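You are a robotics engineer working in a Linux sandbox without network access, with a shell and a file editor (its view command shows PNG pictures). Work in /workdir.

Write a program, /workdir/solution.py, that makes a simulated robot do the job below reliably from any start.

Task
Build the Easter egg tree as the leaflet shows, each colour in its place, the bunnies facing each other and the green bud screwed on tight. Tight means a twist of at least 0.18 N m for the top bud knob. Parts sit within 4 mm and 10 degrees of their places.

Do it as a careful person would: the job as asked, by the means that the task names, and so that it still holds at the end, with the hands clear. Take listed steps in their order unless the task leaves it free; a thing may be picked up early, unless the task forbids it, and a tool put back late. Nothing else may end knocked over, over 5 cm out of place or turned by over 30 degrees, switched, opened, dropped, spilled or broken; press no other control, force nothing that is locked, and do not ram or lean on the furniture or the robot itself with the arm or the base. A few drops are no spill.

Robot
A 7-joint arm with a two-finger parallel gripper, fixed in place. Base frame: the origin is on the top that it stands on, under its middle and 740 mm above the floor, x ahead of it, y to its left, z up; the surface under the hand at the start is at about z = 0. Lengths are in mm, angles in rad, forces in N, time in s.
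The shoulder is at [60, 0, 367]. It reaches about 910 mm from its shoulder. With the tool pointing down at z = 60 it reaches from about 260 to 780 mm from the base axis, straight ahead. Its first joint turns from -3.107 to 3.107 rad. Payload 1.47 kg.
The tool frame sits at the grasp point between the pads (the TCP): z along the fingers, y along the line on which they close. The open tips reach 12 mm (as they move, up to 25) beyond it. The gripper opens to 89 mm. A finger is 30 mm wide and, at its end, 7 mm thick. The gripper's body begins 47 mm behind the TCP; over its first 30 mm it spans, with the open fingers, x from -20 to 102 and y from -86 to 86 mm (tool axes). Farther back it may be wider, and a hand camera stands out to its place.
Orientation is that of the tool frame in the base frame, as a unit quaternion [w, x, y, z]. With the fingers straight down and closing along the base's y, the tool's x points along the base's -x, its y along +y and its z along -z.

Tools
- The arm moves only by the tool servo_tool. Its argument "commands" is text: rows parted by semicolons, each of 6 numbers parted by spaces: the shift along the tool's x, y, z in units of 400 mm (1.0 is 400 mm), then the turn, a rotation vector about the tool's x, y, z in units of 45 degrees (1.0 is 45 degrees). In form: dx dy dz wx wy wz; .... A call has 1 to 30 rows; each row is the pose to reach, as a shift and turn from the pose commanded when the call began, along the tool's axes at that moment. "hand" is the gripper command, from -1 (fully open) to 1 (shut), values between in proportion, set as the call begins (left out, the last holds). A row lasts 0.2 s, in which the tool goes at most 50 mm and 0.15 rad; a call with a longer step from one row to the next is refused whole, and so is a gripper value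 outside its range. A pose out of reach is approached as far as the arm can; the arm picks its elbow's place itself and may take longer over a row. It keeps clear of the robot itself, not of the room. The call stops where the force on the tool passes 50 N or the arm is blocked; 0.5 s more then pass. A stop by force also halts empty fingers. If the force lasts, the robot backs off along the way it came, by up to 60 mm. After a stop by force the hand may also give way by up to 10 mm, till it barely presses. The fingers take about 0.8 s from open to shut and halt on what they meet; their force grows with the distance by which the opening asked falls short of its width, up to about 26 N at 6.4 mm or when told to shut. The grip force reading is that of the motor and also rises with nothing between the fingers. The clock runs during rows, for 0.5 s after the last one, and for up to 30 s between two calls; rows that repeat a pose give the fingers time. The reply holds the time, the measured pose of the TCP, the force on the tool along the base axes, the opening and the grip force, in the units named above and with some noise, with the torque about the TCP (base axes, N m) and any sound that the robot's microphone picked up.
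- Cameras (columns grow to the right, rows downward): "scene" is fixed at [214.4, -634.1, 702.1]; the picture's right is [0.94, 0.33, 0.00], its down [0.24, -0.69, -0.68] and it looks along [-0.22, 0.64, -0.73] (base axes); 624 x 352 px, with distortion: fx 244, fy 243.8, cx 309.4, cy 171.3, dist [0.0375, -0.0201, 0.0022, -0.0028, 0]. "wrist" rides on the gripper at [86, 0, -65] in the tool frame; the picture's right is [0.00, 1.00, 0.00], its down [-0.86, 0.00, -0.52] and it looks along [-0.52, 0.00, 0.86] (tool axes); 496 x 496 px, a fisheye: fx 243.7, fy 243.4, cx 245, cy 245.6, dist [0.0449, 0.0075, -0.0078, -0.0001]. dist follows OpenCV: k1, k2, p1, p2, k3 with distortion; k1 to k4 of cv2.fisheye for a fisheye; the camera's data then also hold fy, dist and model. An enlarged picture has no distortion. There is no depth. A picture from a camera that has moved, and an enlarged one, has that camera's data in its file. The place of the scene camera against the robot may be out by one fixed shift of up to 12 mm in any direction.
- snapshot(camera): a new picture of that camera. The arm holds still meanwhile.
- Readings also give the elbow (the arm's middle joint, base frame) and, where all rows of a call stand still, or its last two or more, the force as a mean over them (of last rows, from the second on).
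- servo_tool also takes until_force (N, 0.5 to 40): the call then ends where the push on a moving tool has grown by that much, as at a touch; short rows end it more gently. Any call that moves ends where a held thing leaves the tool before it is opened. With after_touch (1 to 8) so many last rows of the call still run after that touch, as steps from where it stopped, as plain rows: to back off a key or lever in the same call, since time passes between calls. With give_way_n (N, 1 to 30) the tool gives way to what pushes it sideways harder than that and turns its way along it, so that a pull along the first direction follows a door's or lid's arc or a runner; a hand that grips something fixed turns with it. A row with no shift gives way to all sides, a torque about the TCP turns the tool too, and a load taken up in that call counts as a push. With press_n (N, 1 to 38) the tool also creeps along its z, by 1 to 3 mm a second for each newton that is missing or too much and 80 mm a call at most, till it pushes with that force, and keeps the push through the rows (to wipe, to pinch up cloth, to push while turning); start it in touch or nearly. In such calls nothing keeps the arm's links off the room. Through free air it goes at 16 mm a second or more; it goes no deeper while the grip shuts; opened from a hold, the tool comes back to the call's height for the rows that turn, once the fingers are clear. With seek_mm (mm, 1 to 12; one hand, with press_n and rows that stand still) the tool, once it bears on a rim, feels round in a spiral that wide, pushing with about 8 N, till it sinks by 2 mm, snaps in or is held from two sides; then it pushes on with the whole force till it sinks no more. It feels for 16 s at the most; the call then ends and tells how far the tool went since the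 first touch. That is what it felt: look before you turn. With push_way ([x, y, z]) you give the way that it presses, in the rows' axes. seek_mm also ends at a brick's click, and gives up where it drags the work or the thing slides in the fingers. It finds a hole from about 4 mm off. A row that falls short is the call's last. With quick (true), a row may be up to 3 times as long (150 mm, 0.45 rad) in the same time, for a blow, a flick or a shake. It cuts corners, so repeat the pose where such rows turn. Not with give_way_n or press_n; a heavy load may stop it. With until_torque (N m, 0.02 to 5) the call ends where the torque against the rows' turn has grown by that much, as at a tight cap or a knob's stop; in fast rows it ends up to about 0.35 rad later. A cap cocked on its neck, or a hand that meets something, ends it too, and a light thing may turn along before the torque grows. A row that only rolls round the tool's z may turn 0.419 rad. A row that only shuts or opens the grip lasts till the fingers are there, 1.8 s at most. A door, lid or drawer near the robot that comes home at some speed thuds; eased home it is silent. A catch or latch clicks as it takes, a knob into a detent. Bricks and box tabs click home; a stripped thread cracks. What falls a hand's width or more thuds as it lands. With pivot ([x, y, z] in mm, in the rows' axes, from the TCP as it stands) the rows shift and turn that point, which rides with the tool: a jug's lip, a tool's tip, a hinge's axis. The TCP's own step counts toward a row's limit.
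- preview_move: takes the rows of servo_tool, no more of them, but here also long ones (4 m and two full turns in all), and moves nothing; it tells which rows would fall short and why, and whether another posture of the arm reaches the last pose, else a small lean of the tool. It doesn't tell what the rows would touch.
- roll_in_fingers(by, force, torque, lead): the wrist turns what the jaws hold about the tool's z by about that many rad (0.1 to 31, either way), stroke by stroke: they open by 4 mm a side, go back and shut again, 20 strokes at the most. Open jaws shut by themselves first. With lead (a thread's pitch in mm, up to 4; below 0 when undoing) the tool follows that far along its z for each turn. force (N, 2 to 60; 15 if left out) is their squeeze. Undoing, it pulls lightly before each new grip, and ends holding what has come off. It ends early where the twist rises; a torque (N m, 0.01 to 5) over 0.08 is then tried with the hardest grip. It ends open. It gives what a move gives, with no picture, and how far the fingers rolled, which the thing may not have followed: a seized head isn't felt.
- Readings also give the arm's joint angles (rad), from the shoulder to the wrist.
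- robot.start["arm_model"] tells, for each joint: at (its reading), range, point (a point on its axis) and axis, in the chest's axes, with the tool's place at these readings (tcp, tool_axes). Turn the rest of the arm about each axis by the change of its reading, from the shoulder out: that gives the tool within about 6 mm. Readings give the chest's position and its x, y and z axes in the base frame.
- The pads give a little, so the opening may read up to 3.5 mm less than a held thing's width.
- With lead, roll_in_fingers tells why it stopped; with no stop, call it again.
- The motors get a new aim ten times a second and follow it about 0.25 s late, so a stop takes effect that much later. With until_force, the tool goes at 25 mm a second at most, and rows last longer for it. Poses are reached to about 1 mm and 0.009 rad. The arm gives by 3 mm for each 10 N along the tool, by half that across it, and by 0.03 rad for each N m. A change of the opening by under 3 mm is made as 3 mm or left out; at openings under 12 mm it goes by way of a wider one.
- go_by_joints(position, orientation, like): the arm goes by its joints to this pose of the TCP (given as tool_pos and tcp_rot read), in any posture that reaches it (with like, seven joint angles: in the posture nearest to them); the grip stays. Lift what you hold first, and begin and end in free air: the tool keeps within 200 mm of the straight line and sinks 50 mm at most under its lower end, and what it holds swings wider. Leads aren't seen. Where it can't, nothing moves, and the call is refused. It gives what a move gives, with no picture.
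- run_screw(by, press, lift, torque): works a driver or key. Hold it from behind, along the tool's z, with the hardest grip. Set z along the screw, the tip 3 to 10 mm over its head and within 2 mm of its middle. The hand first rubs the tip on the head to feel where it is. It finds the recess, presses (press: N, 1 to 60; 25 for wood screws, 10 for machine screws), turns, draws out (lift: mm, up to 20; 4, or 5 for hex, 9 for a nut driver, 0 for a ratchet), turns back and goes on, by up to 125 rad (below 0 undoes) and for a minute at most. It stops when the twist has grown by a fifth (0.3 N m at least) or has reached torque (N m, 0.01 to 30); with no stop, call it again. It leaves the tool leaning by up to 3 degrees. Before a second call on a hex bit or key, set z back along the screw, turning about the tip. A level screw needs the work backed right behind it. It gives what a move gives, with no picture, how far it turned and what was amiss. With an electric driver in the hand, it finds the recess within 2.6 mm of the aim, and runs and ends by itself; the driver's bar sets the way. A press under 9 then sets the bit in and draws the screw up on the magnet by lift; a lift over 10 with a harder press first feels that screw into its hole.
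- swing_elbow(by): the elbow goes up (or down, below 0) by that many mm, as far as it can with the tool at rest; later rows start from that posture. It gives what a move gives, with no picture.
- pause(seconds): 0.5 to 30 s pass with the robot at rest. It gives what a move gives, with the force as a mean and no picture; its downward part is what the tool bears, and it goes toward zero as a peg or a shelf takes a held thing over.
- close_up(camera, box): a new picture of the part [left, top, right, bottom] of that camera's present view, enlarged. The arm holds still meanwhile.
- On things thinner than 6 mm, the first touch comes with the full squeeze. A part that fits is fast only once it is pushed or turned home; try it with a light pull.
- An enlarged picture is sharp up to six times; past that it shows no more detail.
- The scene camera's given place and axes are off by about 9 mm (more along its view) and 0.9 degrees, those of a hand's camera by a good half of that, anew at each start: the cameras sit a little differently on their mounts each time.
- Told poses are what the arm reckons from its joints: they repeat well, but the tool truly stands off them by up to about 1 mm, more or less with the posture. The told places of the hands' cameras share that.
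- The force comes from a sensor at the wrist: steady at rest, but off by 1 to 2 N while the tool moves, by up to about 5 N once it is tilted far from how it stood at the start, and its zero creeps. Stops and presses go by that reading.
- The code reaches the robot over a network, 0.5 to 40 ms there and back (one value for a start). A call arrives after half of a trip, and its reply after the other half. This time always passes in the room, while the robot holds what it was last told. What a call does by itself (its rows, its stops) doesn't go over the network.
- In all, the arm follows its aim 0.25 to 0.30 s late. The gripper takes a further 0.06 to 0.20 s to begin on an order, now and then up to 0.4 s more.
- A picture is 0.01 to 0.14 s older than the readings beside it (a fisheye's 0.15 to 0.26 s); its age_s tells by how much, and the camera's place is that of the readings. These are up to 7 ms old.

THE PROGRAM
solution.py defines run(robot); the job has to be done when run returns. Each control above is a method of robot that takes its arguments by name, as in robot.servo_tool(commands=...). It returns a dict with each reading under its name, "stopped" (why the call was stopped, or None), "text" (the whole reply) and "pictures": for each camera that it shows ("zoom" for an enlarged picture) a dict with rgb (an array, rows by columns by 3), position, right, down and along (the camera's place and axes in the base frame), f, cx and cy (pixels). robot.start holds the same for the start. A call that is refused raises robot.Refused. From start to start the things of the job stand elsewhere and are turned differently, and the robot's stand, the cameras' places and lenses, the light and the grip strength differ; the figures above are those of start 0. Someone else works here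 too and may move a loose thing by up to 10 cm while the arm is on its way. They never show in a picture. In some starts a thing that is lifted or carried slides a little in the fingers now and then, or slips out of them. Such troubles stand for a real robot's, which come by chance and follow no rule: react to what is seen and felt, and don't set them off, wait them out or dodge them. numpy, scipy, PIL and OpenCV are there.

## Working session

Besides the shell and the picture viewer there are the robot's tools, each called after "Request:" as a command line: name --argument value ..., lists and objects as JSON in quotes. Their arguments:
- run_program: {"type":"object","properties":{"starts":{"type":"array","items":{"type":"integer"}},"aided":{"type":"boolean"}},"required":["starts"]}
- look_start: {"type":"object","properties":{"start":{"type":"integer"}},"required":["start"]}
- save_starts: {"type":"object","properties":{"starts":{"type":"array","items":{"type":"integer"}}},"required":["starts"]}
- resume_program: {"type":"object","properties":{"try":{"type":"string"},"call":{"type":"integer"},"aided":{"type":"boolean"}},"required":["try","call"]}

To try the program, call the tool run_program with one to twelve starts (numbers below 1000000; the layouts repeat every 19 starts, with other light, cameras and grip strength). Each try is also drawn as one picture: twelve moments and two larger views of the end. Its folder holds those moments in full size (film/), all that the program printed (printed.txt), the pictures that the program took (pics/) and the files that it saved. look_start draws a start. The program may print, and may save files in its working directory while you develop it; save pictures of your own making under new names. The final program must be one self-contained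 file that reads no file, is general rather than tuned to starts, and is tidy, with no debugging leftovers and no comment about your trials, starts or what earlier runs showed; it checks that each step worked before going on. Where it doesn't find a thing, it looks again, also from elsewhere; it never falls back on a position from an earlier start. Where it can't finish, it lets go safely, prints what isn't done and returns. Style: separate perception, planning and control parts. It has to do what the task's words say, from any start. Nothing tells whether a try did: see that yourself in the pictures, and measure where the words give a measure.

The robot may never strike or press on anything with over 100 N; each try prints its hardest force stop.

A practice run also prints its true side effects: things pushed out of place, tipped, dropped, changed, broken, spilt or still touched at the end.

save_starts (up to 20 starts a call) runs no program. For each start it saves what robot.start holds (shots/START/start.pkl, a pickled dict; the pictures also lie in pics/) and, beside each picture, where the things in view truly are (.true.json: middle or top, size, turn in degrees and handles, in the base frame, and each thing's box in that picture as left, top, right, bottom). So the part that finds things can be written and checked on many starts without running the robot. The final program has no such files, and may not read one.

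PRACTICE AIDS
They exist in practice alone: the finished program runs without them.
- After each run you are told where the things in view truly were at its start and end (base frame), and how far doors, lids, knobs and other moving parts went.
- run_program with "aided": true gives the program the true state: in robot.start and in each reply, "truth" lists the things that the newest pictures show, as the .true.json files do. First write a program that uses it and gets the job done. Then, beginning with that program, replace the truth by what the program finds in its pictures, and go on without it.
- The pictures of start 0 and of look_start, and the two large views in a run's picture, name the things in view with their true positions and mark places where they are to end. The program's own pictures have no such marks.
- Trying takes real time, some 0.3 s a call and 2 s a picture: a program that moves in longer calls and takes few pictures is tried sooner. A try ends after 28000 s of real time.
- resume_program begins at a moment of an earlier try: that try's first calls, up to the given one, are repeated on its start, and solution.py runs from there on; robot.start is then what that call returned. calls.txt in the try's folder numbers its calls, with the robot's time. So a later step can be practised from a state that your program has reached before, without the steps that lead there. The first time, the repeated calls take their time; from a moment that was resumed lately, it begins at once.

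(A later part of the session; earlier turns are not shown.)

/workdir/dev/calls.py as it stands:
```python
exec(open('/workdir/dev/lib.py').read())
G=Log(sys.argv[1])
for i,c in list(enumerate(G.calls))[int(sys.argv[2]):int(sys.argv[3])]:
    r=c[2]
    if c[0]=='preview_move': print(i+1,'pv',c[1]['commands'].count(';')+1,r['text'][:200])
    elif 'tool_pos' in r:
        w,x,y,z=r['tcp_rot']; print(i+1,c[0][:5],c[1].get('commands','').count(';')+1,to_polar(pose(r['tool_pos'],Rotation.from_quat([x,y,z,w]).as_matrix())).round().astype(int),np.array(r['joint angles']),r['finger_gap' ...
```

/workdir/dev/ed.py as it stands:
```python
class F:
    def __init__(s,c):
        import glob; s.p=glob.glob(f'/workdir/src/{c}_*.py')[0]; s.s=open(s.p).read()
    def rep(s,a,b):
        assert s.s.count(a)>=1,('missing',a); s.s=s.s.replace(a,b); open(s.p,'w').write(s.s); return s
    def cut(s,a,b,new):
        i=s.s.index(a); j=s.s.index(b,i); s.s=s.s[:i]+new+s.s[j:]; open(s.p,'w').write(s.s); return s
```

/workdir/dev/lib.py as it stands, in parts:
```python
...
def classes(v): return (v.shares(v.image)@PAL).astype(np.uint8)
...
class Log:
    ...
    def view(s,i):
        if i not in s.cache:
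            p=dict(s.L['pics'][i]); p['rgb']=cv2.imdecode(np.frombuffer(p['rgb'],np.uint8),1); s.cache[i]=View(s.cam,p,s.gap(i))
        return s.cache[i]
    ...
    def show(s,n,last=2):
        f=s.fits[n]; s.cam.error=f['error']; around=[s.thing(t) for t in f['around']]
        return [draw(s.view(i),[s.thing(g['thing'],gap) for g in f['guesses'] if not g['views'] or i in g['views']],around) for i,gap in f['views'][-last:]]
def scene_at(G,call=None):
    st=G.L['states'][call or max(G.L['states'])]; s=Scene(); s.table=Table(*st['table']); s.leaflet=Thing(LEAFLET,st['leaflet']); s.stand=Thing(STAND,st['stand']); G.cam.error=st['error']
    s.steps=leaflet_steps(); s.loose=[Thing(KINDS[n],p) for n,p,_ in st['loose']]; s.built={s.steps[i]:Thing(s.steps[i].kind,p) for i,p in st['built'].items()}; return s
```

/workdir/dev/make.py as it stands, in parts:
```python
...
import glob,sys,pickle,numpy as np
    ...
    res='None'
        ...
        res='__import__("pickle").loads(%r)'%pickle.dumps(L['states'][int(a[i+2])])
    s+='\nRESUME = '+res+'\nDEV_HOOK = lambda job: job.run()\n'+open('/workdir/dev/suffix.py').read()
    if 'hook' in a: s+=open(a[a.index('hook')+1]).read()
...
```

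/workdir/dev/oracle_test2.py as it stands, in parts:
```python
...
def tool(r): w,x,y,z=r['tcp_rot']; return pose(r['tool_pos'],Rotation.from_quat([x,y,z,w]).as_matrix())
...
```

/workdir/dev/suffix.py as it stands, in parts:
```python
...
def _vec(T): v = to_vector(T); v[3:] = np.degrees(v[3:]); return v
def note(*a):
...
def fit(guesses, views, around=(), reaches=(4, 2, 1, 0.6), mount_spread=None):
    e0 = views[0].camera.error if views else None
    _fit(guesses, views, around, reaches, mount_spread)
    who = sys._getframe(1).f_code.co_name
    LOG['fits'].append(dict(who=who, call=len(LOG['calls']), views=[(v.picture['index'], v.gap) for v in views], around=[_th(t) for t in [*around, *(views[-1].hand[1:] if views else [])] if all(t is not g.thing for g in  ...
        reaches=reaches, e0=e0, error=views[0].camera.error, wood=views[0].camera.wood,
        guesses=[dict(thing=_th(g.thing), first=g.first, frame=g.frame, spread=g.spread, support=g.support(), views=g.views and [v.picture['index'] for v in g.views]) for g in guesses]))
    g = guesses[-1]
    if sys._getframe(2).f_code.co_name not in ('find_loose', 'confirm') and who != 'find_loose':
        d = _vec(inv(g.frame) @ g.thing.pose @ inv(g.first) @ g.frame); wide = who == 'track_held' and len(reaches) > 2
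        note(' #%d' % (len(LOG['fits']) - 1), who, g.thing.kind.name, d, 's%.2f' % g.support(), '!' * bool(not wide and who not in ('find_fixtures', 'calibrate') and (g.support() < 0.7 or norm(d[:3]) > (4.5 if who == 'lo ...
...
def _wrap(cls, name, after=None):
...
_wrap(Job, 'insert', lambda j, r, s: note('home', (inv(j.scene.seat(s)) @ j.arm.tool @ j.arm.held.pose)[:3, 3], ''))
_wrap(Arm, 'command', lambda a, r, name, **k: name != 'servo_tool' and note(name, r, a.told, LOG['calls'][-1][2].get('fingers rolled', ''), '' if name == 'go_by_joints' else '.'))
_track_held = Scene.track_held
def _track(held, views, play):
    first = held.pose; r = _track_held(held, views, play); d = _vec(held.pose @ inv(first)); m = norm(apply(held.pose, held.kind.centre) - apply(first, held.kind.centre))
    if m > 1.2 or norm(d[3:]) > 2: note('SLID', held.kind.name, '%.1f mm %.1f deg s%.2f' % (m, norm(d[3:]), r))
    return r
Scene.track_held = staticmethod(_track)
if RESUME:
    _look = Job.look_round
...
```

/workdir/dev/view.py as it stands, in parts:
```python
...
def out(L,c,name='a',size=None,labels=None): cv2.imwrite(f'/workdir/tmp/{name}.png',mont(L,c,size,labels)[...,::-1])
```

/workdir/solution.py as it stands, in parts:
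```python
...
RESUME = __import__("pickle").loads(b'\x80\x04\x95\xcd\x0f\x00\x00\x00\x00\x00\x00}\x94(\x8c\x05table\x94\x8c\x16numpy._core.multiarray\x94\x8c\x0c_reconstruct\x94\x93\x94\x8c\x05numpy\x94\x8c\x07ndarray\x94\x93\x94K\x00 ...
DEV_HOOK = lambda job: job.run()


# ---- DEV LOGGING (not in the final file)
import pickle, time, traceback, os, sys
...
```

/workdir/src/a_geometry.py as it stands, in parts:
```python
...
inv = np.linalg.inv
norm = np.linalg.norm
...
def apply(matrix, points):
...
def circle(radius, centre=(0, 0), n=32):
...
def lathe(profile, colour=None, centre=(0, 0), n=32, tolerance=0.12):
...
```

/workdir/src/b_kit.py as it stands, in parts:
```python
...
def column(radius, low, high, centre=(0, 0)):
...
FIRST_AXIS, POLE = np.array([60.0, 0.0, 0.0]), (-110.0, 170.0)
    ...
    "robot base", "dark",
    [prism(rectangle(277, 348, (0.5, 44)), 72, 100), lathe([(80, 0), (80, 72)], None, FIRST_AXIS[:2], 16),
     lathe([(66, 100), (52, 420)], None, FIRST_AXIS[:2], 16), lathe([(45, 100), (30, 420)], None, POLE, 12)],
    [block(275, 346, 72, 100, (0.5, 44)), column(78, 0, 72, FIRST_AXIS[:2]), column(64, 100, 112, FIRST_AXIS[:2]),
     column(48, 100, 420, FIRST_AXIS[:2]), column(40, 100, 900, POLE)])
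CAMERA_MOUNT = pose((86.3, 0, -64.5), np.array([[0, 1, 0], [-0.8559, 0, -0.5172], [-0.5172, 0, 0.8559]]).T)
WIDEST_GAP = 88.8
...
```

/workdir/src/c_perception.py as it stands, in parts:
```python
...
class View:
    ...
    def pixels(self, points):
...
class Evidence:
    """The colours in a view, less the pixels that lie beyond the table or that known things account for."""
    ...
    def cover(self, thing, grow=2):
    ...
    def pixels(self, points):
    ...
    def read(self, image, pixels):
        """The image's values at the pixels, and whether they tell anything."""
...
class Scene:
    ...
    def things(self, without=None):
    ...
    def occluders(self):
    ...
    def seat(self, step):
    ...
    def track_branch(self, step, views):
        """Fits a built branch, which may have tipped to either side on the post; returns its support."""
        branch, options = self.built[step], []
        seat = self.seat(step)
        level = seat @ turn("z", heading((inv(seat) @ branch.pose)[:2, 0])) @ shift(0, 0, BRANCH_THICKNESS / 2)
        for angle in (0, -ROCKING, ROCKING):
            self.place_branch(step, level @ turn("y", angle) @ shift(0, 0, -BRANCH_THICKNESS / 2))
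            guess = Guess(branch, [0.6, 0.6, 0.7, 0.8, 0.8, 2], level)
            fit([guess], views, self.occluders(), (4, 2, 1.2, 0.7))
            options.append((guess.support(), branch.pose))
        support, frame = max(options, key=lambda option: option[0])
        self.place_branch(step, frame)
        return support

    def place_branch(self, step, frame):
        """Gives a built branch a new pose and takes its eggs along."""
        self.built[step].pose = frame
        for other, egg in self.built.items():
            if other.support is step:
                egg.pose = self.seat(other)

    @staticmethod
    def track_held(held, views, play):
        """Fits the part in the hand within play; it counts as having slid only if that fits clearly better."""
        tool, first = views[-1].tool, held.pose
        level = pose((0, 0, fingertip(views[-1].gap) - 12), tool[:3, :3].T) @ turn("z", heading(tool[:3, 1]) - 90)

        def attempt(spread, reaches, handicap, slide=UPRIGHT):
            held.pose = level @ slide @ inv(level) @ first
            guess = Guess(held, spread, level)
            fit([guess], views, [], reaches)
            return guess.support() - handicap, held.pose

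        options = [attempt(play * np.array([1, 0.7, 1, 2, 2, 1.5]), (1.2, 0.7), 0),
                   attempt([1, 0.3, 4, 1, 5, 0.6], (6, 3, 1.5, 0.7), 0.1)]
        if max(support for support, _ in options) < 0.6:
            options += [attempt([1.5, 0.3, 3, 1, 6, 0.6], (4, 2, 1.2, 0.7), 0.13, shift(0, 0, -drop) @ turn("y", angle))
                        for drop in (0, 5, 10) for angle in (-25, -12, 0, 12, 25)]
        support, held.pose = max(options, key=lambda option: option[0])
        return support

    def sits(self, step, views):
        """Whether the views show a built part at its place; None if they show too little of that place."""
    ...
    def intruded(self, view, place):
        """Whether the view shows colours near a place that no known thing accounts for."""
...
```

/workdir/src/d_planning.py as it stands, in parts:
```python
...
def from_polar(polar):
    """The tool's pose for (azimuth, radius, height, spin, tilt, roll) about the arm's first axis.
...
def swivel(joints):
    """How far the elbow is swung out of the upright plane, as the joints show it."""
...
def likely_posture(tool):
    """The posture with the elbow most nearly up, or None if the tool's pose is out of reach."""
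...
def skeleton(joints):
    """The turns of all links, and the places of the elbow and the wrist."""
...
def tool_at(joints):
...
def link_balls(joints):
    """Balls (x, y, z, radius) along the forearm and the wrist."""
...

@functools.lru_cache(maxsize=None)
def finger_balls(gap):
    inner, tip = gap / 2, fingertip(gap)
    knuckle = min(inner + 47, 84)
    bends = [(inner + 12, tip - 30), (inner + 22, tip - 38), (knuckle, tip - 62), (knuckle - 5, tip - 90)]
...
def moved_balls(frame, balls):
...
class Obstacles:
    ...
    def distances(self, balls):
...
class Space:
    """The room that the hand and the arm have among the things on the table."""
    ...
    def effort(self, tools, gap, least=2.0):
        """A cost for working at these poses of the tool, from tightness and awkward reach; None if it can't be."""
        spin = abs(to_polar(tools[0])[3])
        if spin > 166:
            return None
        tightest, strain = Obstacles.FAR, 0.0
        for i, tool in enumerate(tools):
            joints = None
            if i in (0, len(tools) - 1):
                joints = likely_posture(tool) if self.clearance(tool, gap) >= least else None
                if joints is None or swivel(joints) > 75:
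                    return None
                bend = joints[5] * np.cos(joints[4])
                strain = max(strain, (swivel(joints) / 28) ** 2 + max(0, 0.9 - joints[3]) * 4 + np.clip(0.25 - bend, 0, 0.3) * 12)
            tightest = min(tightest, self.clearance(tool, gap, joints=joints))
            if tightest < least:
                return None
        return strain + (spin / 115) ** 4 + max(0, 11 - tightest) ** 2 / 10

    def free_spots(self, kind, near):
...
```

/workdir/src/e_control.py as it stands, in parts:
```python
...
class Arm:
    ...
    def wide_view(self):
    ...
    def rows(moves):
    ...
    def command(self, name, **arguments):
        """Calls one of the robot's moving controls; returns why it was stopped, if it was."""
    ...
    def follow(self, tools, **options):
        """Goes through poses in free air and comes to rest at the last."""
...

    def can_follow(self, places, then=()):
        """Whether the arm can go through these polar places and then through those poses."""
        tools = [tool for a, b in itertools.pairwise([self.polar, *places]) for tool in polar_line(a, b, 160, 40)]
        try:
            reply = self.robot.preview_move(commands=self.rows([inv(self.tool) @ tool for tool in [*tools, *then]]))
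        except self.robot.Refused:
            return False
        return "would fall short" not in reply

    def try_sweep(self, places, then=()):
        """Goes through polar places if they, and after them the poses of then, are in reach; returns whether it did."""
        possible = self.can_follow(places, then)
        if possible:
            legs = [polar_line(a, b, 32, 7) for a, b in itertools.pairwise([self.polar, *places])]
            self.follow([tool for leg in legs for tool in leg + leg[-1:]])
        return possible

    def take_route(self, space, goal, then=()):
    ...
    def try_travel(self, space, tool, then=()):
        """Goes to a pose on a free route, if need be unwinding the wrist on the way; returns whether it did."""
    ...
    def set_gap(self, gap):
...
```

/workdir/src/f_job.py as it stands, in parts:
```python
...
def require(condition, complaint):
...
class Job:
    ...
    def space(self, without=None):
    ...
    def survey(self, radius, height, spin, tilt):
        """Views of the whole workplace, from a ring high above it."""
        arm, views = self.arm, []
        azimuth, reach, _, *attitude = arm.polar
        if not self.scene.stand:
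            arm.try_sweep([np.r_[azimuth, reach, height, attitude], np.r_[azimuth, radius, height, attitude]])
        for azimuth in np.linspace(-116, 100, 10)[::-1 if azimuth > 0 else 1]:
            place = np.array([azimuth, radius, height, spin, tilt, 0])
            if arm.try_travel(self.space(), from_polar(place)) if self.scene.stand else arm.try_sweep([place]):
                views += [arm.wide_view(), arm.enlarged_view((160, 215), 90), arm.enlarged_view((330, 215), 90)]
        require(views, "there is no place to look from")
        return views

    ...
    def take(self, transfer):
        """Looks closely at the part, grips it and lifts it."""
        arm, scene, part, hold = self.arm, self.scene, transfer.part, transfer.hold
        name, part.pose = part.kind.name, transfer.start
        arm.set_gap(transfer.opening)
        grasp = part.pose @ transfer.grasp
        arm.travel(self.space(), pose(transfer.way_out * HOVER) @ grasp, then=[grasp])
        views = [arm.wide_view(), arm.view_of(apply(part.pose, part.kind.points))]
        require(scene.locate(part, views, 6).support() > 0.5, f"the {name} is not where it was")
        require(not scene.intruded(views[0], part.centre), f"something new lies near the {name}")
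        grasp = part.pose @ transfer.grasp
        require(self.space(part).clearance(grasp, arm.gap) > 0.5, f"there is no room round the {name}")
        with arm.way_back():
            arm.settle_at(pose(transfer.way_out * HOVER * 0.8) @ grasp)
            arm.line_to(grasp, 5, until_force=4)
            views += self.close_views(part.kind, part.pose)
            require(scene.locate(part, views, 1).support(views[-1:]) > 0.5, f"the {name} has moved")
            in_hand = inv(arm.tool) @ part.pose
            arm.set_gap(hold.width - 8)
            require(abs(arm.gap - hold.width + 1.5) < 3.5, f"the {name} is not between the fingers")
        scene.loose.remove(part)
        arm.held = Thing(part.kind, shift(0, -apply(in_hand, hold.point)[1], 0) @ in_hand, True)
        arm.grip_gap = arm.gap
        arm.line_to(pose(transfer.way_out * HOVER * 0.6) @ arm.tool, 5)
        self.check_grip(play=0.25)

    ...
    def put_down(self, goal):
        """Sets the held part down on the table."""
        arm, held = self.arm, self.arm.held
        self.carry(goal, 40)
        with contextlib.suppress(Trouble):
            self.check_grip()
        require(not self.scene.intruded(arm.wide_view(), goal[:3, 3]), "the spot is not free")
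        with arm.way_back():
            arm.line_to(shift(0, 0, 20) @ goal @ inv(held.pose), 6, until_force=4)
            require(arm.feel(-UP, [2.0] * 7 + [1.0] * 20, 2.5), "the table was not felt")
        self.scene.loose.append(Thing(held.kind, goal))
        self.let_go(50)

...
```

View /workdir/tmp/a.png

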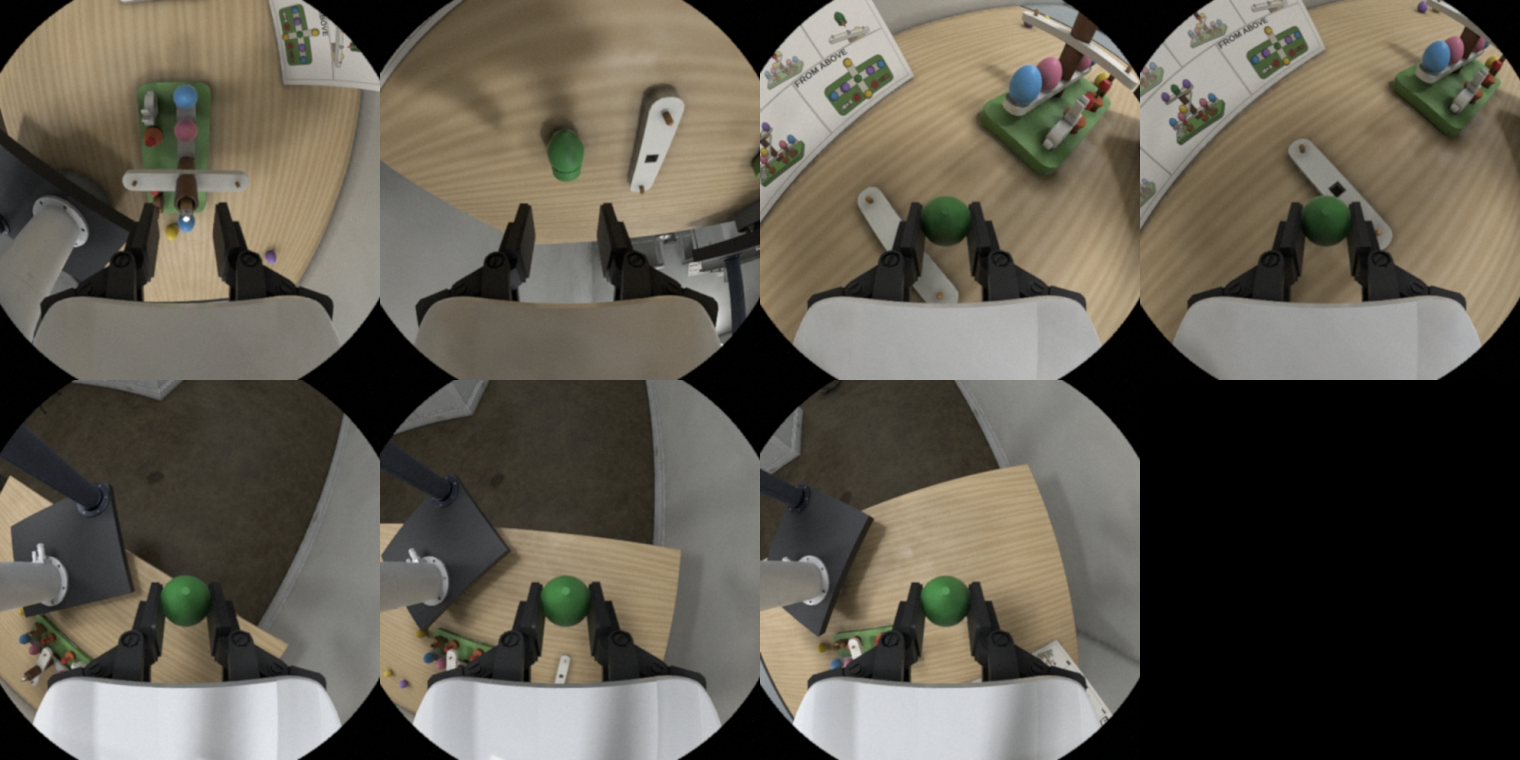

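```bash
cd /workdir && awk -F'[][]' '$2>=86 && $2<=111' runs/035_start1/notes.txt | cut -c1-140 | head -9; python3 dev/calls.py 035 103 112; python3 - <<'E'
exec(open('/workdir/dev/lib.py').read())
G=Log('035')
ims=G.show(51,1)+G.show(52,1)+G.show(79,1)
n=[i for i,f in enumerate(G.fits) if f['call']==418][0]; ims+=G.show(n,2)
ims+=[G.view(i).picture['rgb'] for i,p in enumerate(G.L['pics']) if 420<p['call']<463 and p.get('model')=='fisheye'][:1]
print(G.calls[352][2]['text'][-400:])
out(ims,3,'a',400)
E
```

```text
[89] plan yellow egg  c1.8 hold (0, 0, 16.5) [-83 576  30  38 -25] [-23 204 148 -29 -25] 
[95]  #42 locate yellow egg [-1.  -0.8 -1.1  0.1 -0.1  0. ] s0.97 
[99]  #43 locate yellow egg [ 0.  -0.  -0.1  0.1 -0.   0. ] s0.95 
[102]  #44 attempt yellow egg [ 0.   0.   0.4 -0.  -0.1 -0. ] s0.98 
[102]  #45 attempt yellow egg [-0.4  0.   0.6 -0.1 -2.2 -0. ] s0.98 
[102] taken gap 31.1 
[108]  #46 attempt yellow egg [-0.  0. -0.  0.  0.  0.] s0.91 
[108]  #47 attempt yellow egg [-0.4 -0.  -0.1  0.2 -0.5 -0. ] s0.97 
[108]  #48 track_stand stand [ 0.2 -0.7 -0.5 -0.   0.  -0.1] s0.92 
104 servo 22 [-55 395 242   6 -25   0] [ 1.05 -1.41 -1.36  1.91 -1.04  2.03  0.79] 31.1 [0.1, 0.1, 0.3] 
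105 servo 19 [-23 203 191 -28 -25   1] [ 0.82 -1.57 -1.37  2.69 -0.96  1.76  1.33] 31.1 [0.6, -0.1, 0.5] 
106 servo 3 [-23 204 191 -29 -25   0] [ 0.82 -1.56 -1.37  2.69 -0.96  1.76  1.34] 31.1 [0.4, 0.1, 0.3] 
109 servo 5 [-23 204 171 -29 -25   0] [ 0.83 -1.57 -1.45  2.69 -1.02  1.74  1.33] 31.1 [0.5, 0.0, 0.7] 
112 servo 7 [-23 203 191 -28 -25   0] [ 0.82 -1.56 -1.37  2.69 -0.95  1.76  1.33] 31.1 [0.5, 0.2, 0.1] 
5.5]
tcp_rot: [-0.007, 0.487, 0.873, 0.004]
contact_force: [-0.2, -0.3, 0.4]
mean force: [-0.38, -0.32, 0.38]
ft_torque: [0.05, -0.02, -0.03]
finger_gap: 45.2
grip_force: 0.1
joint angles: [-1.372, -0.806, 0.897, 2.834, 0.723, 1.035, 3.068]
elbow: [63.1, 192.9, 594.1]
chest position: [0.1, 0.1, 366.9]
chest axes: [[1.0, 0.0, 0.0], [0.0, 1.0, 0.0], [0.0, 0.0, 1.0]]
fingers rolled: 16.232
strokes: 6
```

View /workdir/tmp/a.png

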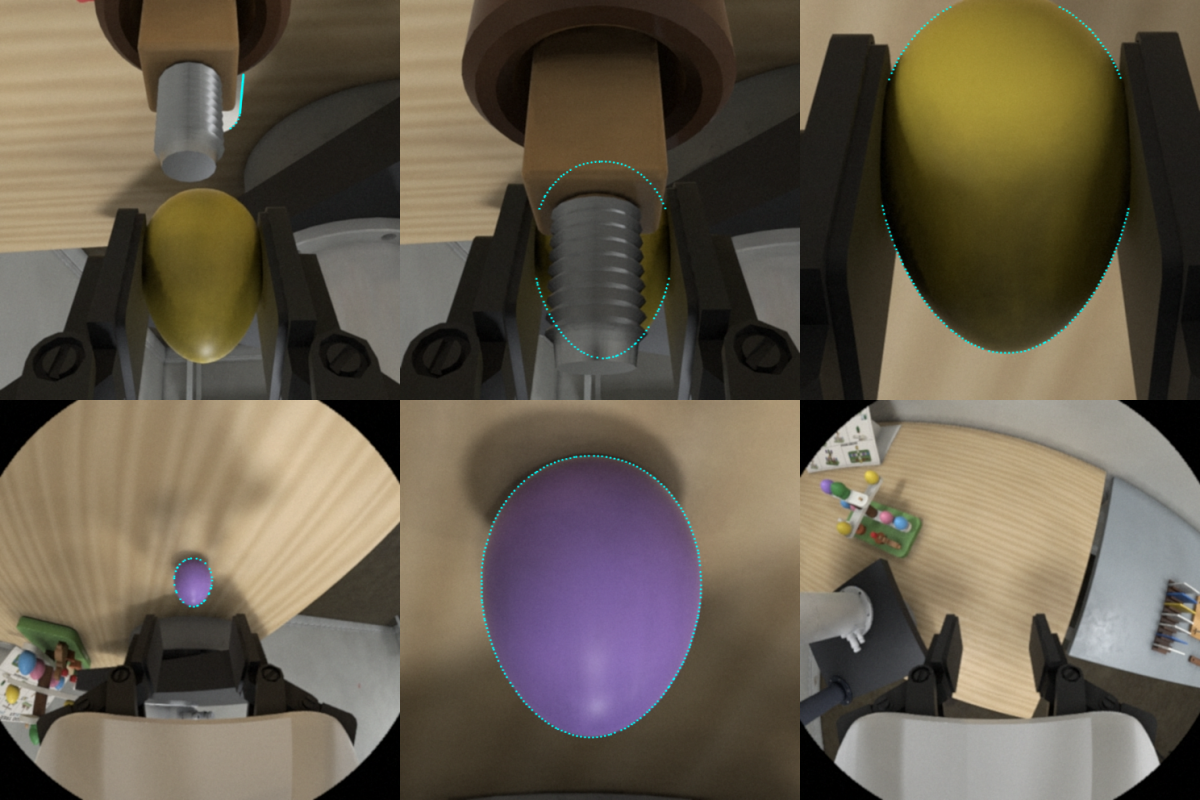

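```bash
cd /workdir && cat > dev/elbow.py <<'E'
exec(open('/workdir/dev/lib.py').read())
for run in sys.argv[1:]:
    G=Log(run); ks=sorted(G.L['states']); rows=[]; cur=None
    for i,c in enumerate(G.calls):
        r=c[2]
        if 'joint angles' not in r or i<ks[0]: continue
        k=max(x for x in ks if x<=i)
        if k!=cur: s=scene_at(G,k); sp=Space(s.things(),s.table); cur=k
        q=np.array(r['joint angles']); L=link_balls(q); lp=likely_posture(tool_at(q))
        rows.append((i+1,r['elbow'][2],swivel(q),swivel(lp) if lp is not None else -1,sp.room.distances(L).min(),(L[:,2]-L[:,3]).min()))
    R=np.array(rows); print(run,'min elbow z',R[R[:,1].argmin()].round(),'min room',R[R[:,4].argmin()].round(),'min z',R[R[:,5].argmin()].round(),'excess swivel pct',np.percentile(R[:,2]-R[:,3],[50,75,90,99]).round(),'nolp',(R[:,3]<0).sum())
E
python3 dev/elbow.py 031 032 034 035; python3 dev/calls.py 035 85 104; python3 - <<'E'
exec(open('/workdir/dev/lib.py').read())
G=Log('035'); s=scene_at(G,408); v=G.view([i for i,p in enumerate(G.L['pics']) if p['call']==417][0]); ev=Evidence(v,[],s.table)
for t in s.occluders(): ev.cover(t,9)
out([v.picture['rgb'],(classes(v)*(0.3+0.7*ev.telling[...,None])).astype(np.uint8)],2,'a',450)
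E
```

```text
031 min elbow z [ 92. 589.  23.   1.  16. 219.] min room [ 94. 589.  23.   1.  16. 219.] min z [129. 610.   4.   2.  33. 219.] excess swivel pct [ 4. 23. 25. 27.] nolp 0
032 min elbow z [841. 349.  56.  15.  13. 265.] min room [ 580.  654.   68.   20. -108.  484.] min z [122. 477.  35.  15.  60. 177.] excess swivel pct [ 19.  46.  92. 117.] nolp 0
034 min elbow z [986. 300. 116.  25.  38. 122.] min room [  4. 640.  49.  15.  -7. 555.] min z [288. 493.  26.  23.  60.  82.] excess swivel pct [ 31.  46.  62. 138.] nolp 0
035 min elbow z [587. 285.  32.  67.  49. 200.] min room [510. 655.  40.  20.   9. 483.] min z [ 83. 416. 125.  23.  60. 143.] excess swivel pct [ 46.  73. 107. 125.] nolp 0
86 pv 2 every row is in reach
87 servo 13 [-108  402  380 -102   31    0] [ 0.19 -0.96 -1.2   1.92 -1.09  2.15  2.71] 40.3 [0.5, 0.3, 0.5] 
88 pv 6 every row is in reach
89 pv 6 every row is in reach
90 servo 3 [-108  402  380 -102   31    0] [ 0.19 -0.96 -1.2   1.92 -1.09  2.15  2.71] 45.5 [0.5, 0.2, 0.5] 
91 pv 8 every row is in reach
92 servo 22 [-87 442 164   9 -14   0] [ 0.47 -1.57 -1.45  1.98 -1.36  1.88  0.7 ] 45.5 [0.2, -0.1, 0.8] 
93 servo 16 [-82 585  95  37 -25   0] [ 1.19 -1.55 -1.65  1.1  -1.55  1.94 -0.07] 45.5 [0.4, -0.1, 0.5] 
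96 servo 5 [-82 582  82  38 -25   0] [ 1.19 -1.57 -1.66  1.11 -1.55  1.93 -0.07] 45.5 [0.4, 0.0, 0.8] 
97 servo 4 [-82 582  82  38 -25   0] [ 1.19 -1.57 -1.66  1.1  -1.55  1.92 -0.07] 45.5 [0.6, -0.2, 0.6] 
98 servo 13 [-83 576  31  38 -25   0] [ 1.16 -1.63 -1.72  1.13 -1.59  1.84 -0.06] 45.5 [0.4, 0.2, 0.5] 
100 servo 3 [-83 576  31  38 -25   0] [ 1.16 -1.63 -1.72  1.13 -1.59  1.84 -0.06] 31.1 [0.4, 0.2, 0.5] 
101 servo 10 [-83 581  70  37 -25   0] [ 1.17 -1.58 -1.69  1.13 -1.55  1.89 -0.06] 31.1 [0.4, 0.1, 0.3] 
103 pv 9 every row is in reach
104 servo 22 [-55 395 242   6 -25   0] [ 1.05 -1.41 -1.36  1.91 -1.04  2.03  0.79] 31.1 [0.1, 0.1, 0.3] 
```

View /workdir/tmp/a.png

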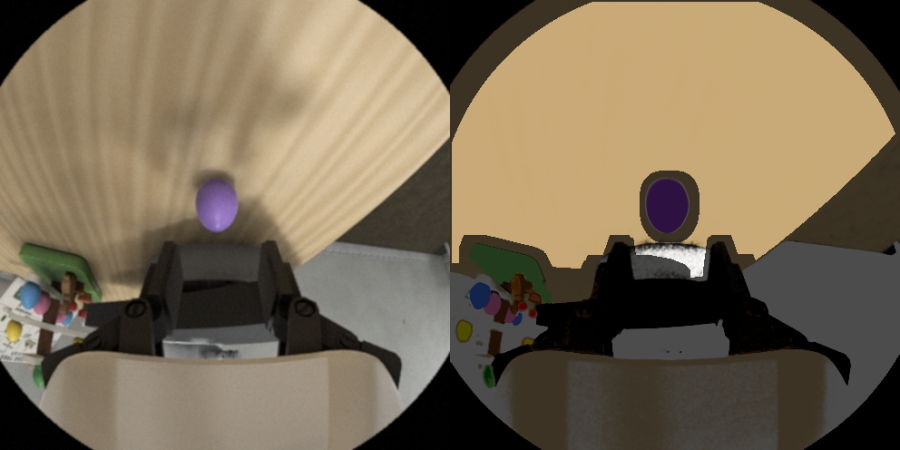

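```bash
cd /workdir && python3 - <<'E'
exec(open('/workdir/dev/lib.py').read())
G=Log('035'); s=scene_at(G,408); ims=[]
idx=[i for i,p in enumerate(G.L['pics']) if p.get('model')=='fisheye' and p['call'] in (417,)]+[i for i,p in enumerate(G.L['pics']) if p.get('model')=='fisheye' and p['call']>547][:3]
for i in idx:
    v=G.view(i); im=cv2.resize(np.clip(v.picture['rgb']*1.8,0,255).astype(np.uint8),None,fx=2,fy=2); C=inv(v.tool@G.cam.mount)
    for r,z,col in ((80,0,(255,0,0)),(110,0,(0,255,255)),(110,72,(255,255,0))):
        for p in v.pixels(apply(C,np.c_[circle(r,(60,0),90),np.full(90,z)])): cv2.circle(im,tuple((p*2+.5).astype(int)),1,col,-1)
    ims.append(im[400:900,250:750])
out(ims[:3],3,'a',450)
E
```

```text
(no output)
```

View /workdir/tmp/a.png

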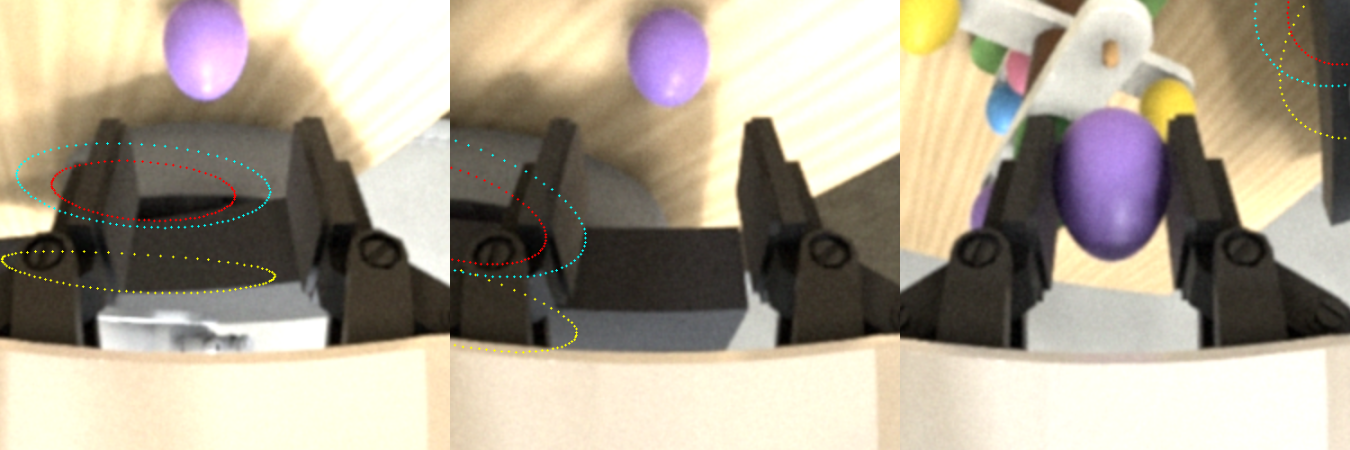

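```bash
cd /workdir && python3 - <<'E'
exec(open('/workdir/dev/lib.py').read())
G=Log('035'); s=scene_at(G,408); ims=[]
idx=[i for i,p in enumerate(G.L['pics']) if p.get('model')=='fisheye' and p['call'] in (417,)]+[i for i,p in enumerate(G.L['pics']) if p.get('model')=='fisheye' and p['call']>547][:1]
V=[G.view(i) for i in idx]; G2=Log('031'); V.append(G2.view(56))
for v in V:
    im=cv2.resize(np.clip(v.picture['rgb']*1.8,0,255).astype(np.uint8),None,fx=2,fy=2); C=inv(v.tool@G.cam.mount)
    for r,z,col in ((100,0,(255,0,0)),(120,0,(0,255,255)),(100,72,(255,255,0))):
        for p in v.pixels(apply(C,np.c_[circle(r,(0,0),90),np.full(90,z)])): cv2.circle(im,tuple((p*2+.5).astype(int)),1,col,-1)
    ims.append(im[400:900,280:780])
out(ims[:3],3,'a',450)
E
```

```text
(no output)
```

View /workdir/tmp/a.png

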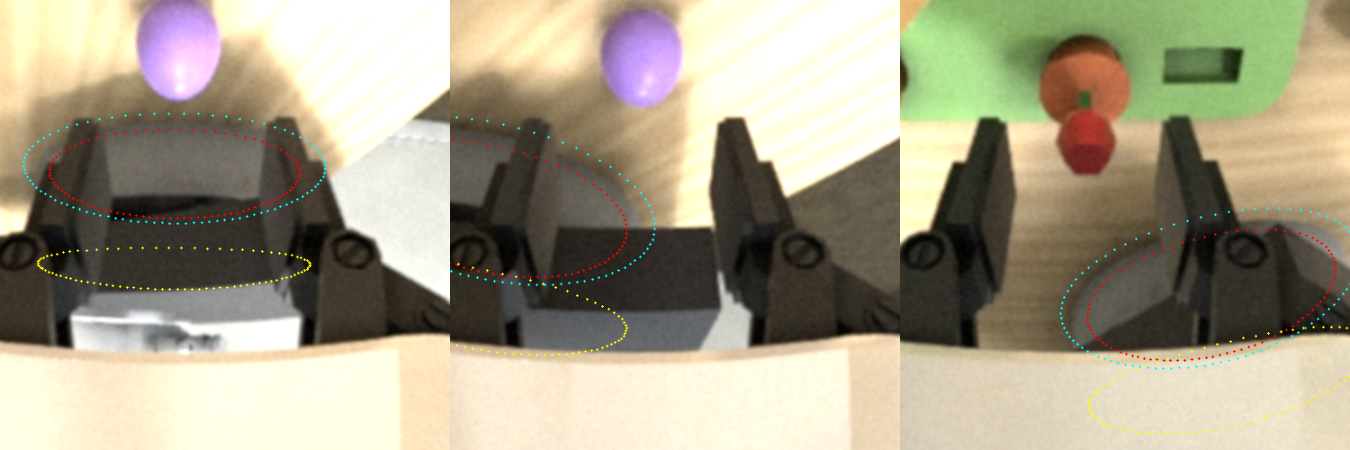

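```bash
cd /workdir && cat > tmp/e.py <<'E'
exec(open('/workdir/dev/ed.py').read())
F('b').rep("lathe([(80, 0), (80, 72)], None, FIRST_AXIS[:2], 16),","lathe([(114, 0), (114, 72)], None, n=24),").rep("column(78, 0, 72, FIRST_AXIS[:2])","column(112, 0, 72)")
c=F('c')
c.rep('''    @staticmethod
    def track_held(held, views, play):''','''    def track_held(self, held, views, play):''').rep("fit([guess], views, [], reaches)","fit([guess], views, self.occluders(), reaches)")
c.rep('''        support, held.pose = max(options, key=lambda option: option[0])
        return support

    def sits''','''        support, frame = max(options, key=lambda option: option[0])
        held.pose = frame if support > 0.4 else first
        return support

    def sits''')
d=F('d')
d.rep('''        return strain + (spin / 115) ** 4 + max(0, 11 - tightest) ** 2 / 10
''','''        sight = self.room.distances(np.vstack([moved_balls(tool, SIGHT_LINE) for tool in tools[-3:]])).min()
        return strain + (spin / 115) ** 4 + max(0, 11 - tightest) ** 2 / 10 + np.clip(14 - sight, 0, 12) / 2
''').rep('"""A cost for working at these poses of the tool, from tightness and awkward reach; None if it can\'t be."""','"""A cost for working at these poses, from tightness, awkward reach and a blocked view; None if it can\'t be."""')
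d.rep('''

@functools.lru_cache(maxsize=None)
def finger_balls''','''SIGHT_LINE = np.linspace((*CAMERA_MOUNT[:3, 3], 0), (26, 0, -8, 0), 12)


@functools.cache
def finger_balls''')
e=F('e')
e.rep('''            self.follow([tool for leg in legs for tool in leg + leg[-1:]])
        return possible
''','''            tools = [tool for leg in legs for tool in leg + leg[-1:]]
            for first in range(0, len(tools), self.ROWS_A_CALL):
                self.follow(tools[first:first + self.ROWS_A_CALL])
                self.raise_elbow()
        return possible
''').rep('''    def can_follow(''','''    def raise_elbow(self):
        """The elbow drifts as the arm moves; this brings it back to where the planner expects it."""
        plain = likely_posture(self.tool)
        drop = 0 if plain is None else skeleton(plain)[1][2] - skeleton(self.joints)[1][2]
        if drop > 20:
            self.command("swing_elbow", by=float(drop))

    def can_follow(''')
f=F('f')
f.cut('''        for azimuth in np.linspace(-116''','''                views += [arm.wide_view(), arm.enlarged''','''        if not arm.held:
            arm.set_gap(WIDEST_GAP)
        stops = [(-105, -90)] * (spin > 0) + [(azimuth, spin) for azimuth in np.linspace(-116, 100, 10)]
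        for azimuth, spin in stops[::-1 if azimuth > 0 else 1]:
            place = np.array([azimuth, radius, height, spin, tilt, 0])
            if arm.try_travel(self.space(), from_polar(place)) if self.scene.stand else arm.try_sweep([place]):
''')
f.rep('require(not scene.intruded(views[0], part.centre),','require(self.setbacks or not scene.intruded(views[0], part.centre),')
f.rep('require(not self.scene.intruded(arm.wide_view(), goal[:3, 3]), "the spot is not free")','require(self.setbacks > 2 or not self.scene.intruded(arm.wide_view(), goal[:3, 3]), "the spot is not free")')
s=open('/workdir/dev/suffix.py').read()
s=s.replace('def _track(held, views, play):\n    first = held.pose; r = _track_held(held, views, play)','def _track(self, held, views, play):\n    first = held.pose; r = _track_held(self, held, views, play)').replace('staticmethod(_track)','_track')
s=s.replace("wide = who == 'track_held' and len(reaches) > 2","wide = who in ('attempt', 'track_branch')")
s=s.replace("'' if name == 'go_by_joints' else '.'","'' if name != 'roll_in_fingers' else '.'").replace("    if m > 1.2 or norm(d[3:]) > 2:","    if m > 1.2 or norm(d[3:]) > 3 or r < 0.7:")
s+='''
'''
s=s.replace("if RESUME:","_wrap(Scene, 'track_branch', lambda s, r, step, v: note('branch', step.kind.name, _vec(inv(s.seat(step)) @ s.built[step].pose), 's%.2f' % r, '!' * bool(r < 0.7)))\n_wrap(Scene, 'doubts', lambda s, r, v: r and note('DOUBTS', [x.kind.name for x in r]))\n_wrap(Job, 'unwind' if 0 else 'free_hand')\nif RESUME:")
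open('/workdir/dev/suffix.py','w').write(s)
E
python3 tmp/e.py; python3 dev/make.py
```

```text
(no output)
```

Request:
run_program --starts '[2]'

```text
start 2: the program ran to its end; ended at 1443 s after 906 calls; force stops 0; side effects: none; picture: runs/036_start2/film.png
truly, at the start (base frame, mm): tree stand middle [295.0, 84.0, 97.0], turned -6.0 degrees; short trunk sleeve middle [784.0, 246.0, 11.0], turned 110.0 degrees; long branch middle [537.0, 170.0, 12.0], turned -53.0 degrees; painted egg middle [143.0, -193.0, 21.0], turned -3.0 degrees; painted egg middle [202.0, -436.0, 21.0], turned -21.0 degrees; painted egg middle [380.0, -291.0, 21.0], turned -135.0 degrees; painted egg middle [68.0, -327.0, 21.0], turned -80.0 degrees; long trunk sleeve middle [726.0, 170.0, 25.0], turned 8.0 degrees; medium branch middle [494.0, 474.0, 12.0], turned -145.0 degrees; painted egg middle [72.0, -159.0, 21.0], turned -158.0 degrees; painted egg middle [183.0, -152.0, 21.0], turned 140.0 degrees; long trunk sleeve middle [357.0, 268.0, 25.0], turned 6.0 degrees; short branch middle [545.0, 315.0, 12.0], turned -57.0 degrees; painted egg middle [177.0, -366.0, 21.0], turned 111.0 degrees; painted egg middle [537.0, -204.0, 21.0], turned -96.0 degrees; wooden bunny middle [336.0, -141.0, 38.0], turned -121.0 degrees
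truly, at the end (base frame, mm): tree stand middle [296.0, 84.0, 97.0], turned -6.0 degrees; short trunk sleeve middle [297.0, 104.0, 34.0], turned 31.0 degrees; long branch middle [297.0, 105.0, 56.0], turned -6.0 degrees; painted egg middle [357.0, 98.0, 78.0], turned 98.0 degrees; painted egg middle [238.0, 111.0, 78.0], turned 63.0 degrees; painted egg middle [190.0, 116.0, 78.0], turned -6.0 degrees; painted egg middle [405.0, 93.0, 78.0], turned 9.0 degrees; long trunk sleeve middle [297.0, 105.0, 144.0], turned -79.0 degrees; medium branch middle [298.0, 104.0, 118.0], turned -96.0 degrees; painted egg middle [306.0, 174.0, 140.0], turned 15.0 degrees; painted egg middle [290.0, 35.0, 139.0], turned 89.0 degrees; long trunk sleeve middle [298.0, 105.0, 82.0], turned 44.0 degrees; short branch middle [297.0, 105.0, 180.0], turned 173.0 degrees; painted egg middle [242.0, 111.0, 201.0], turned -16.0 degrees; painted egg middle [353.0, 98.0, 201.0], turned 3.0 degrees; wooden bunny middle [202.0, 59.0, 53.0], turned -5.0 degrees
The tree is built and the bud is tight.
906 calls 258 pics 637s (robot 519s)
```

```bash
cd /workdir; dev/n 036; python3 dev/elbow.py 036; grep -c swing_elbow runs/036*/calls.txt; python3 - <<'E'
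exec(open('/workdir/dev/lib.py').read())
G=Log('036'); import collections
d=collections.defaultdict(lambda:[0,0])
for c in G.calls: d[c[0]][0]+=1; d[c[0]][1]+=c[3]
print({k:(v[0],round(v[1])) for k,v in d.items()})
E
```

```text
== 036_start2
[12] ODD ['out of reach, approached as far as the arm can: row 1']
[14] ODD ['out of reach, approached as far as the arm can: row 1']
[68] ODD ['out of reach, approached as far as the arm can: row 1']
[97] LOOKED mount [-2.4 -0.2 -5.7 -0.   0.1  0.7] found 19 of 19 ['bud']
[133] feel 7 True [253.3  49.8  54. ] [0. 0. 1.] !
[188] SLID white bunny 1.7 mm 1.2 deg s0.79
[316] feel 7 True [335.1 100.5  74. ] [-0.6 -0.8  1.2] !
[649] feel 7 True [296.7 104.6 161.8] [-0.1 -1.2  0.9] !
[694] plan none of 0
[720] PUT DOWN bud
[762] roll_in_fingers None [297.8 104.2 216. ] 18.5 .
[763] roll_in_fingers None [297.7 104.2 212.8] 15.708 .
[764] roll_in_fingers the twist at the wrist rose to the torque asked for [298.5 104.9 213.1] 3.613 .
[765] roll_in_fingers the twist at the wrist rose to the torque asked for [298.1 104.5 212.9] 0.541 .
[778] twist 0.198 grip 28.5
[779] roll_in_fingers None [298.  105.1 212.6] 1.501 .
[792] twist 0.252 grip 28.2
[874] branch short branch [ 0.1  0.5 -0.3  0.3  0.7 -1.5] s0.69 !
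[877] ODD ['out of reach, approached as far as the arm can: row 1']
[904]  #352 sits tulip [ 0.3 -0.3  3.4  1.5  1.4  0. ] s0.96 !
036 min elbow z [876. 285.  32.  67.  49. 200.] min room [849. 576.  22.   9.  11. 269.] min z [707. 473.  38.  33.  19. 120.] excess swivel pct [17. 24. 27. 39.] nolp 0
10
{'snapshot': (106, 51), 'preview_move': (128, 20), 'servo_tool': (505, 283), 'close_up': (152, 59), 'swing_elbow': (10, 3), 'roll_in_fingers': (5, 104)}
```

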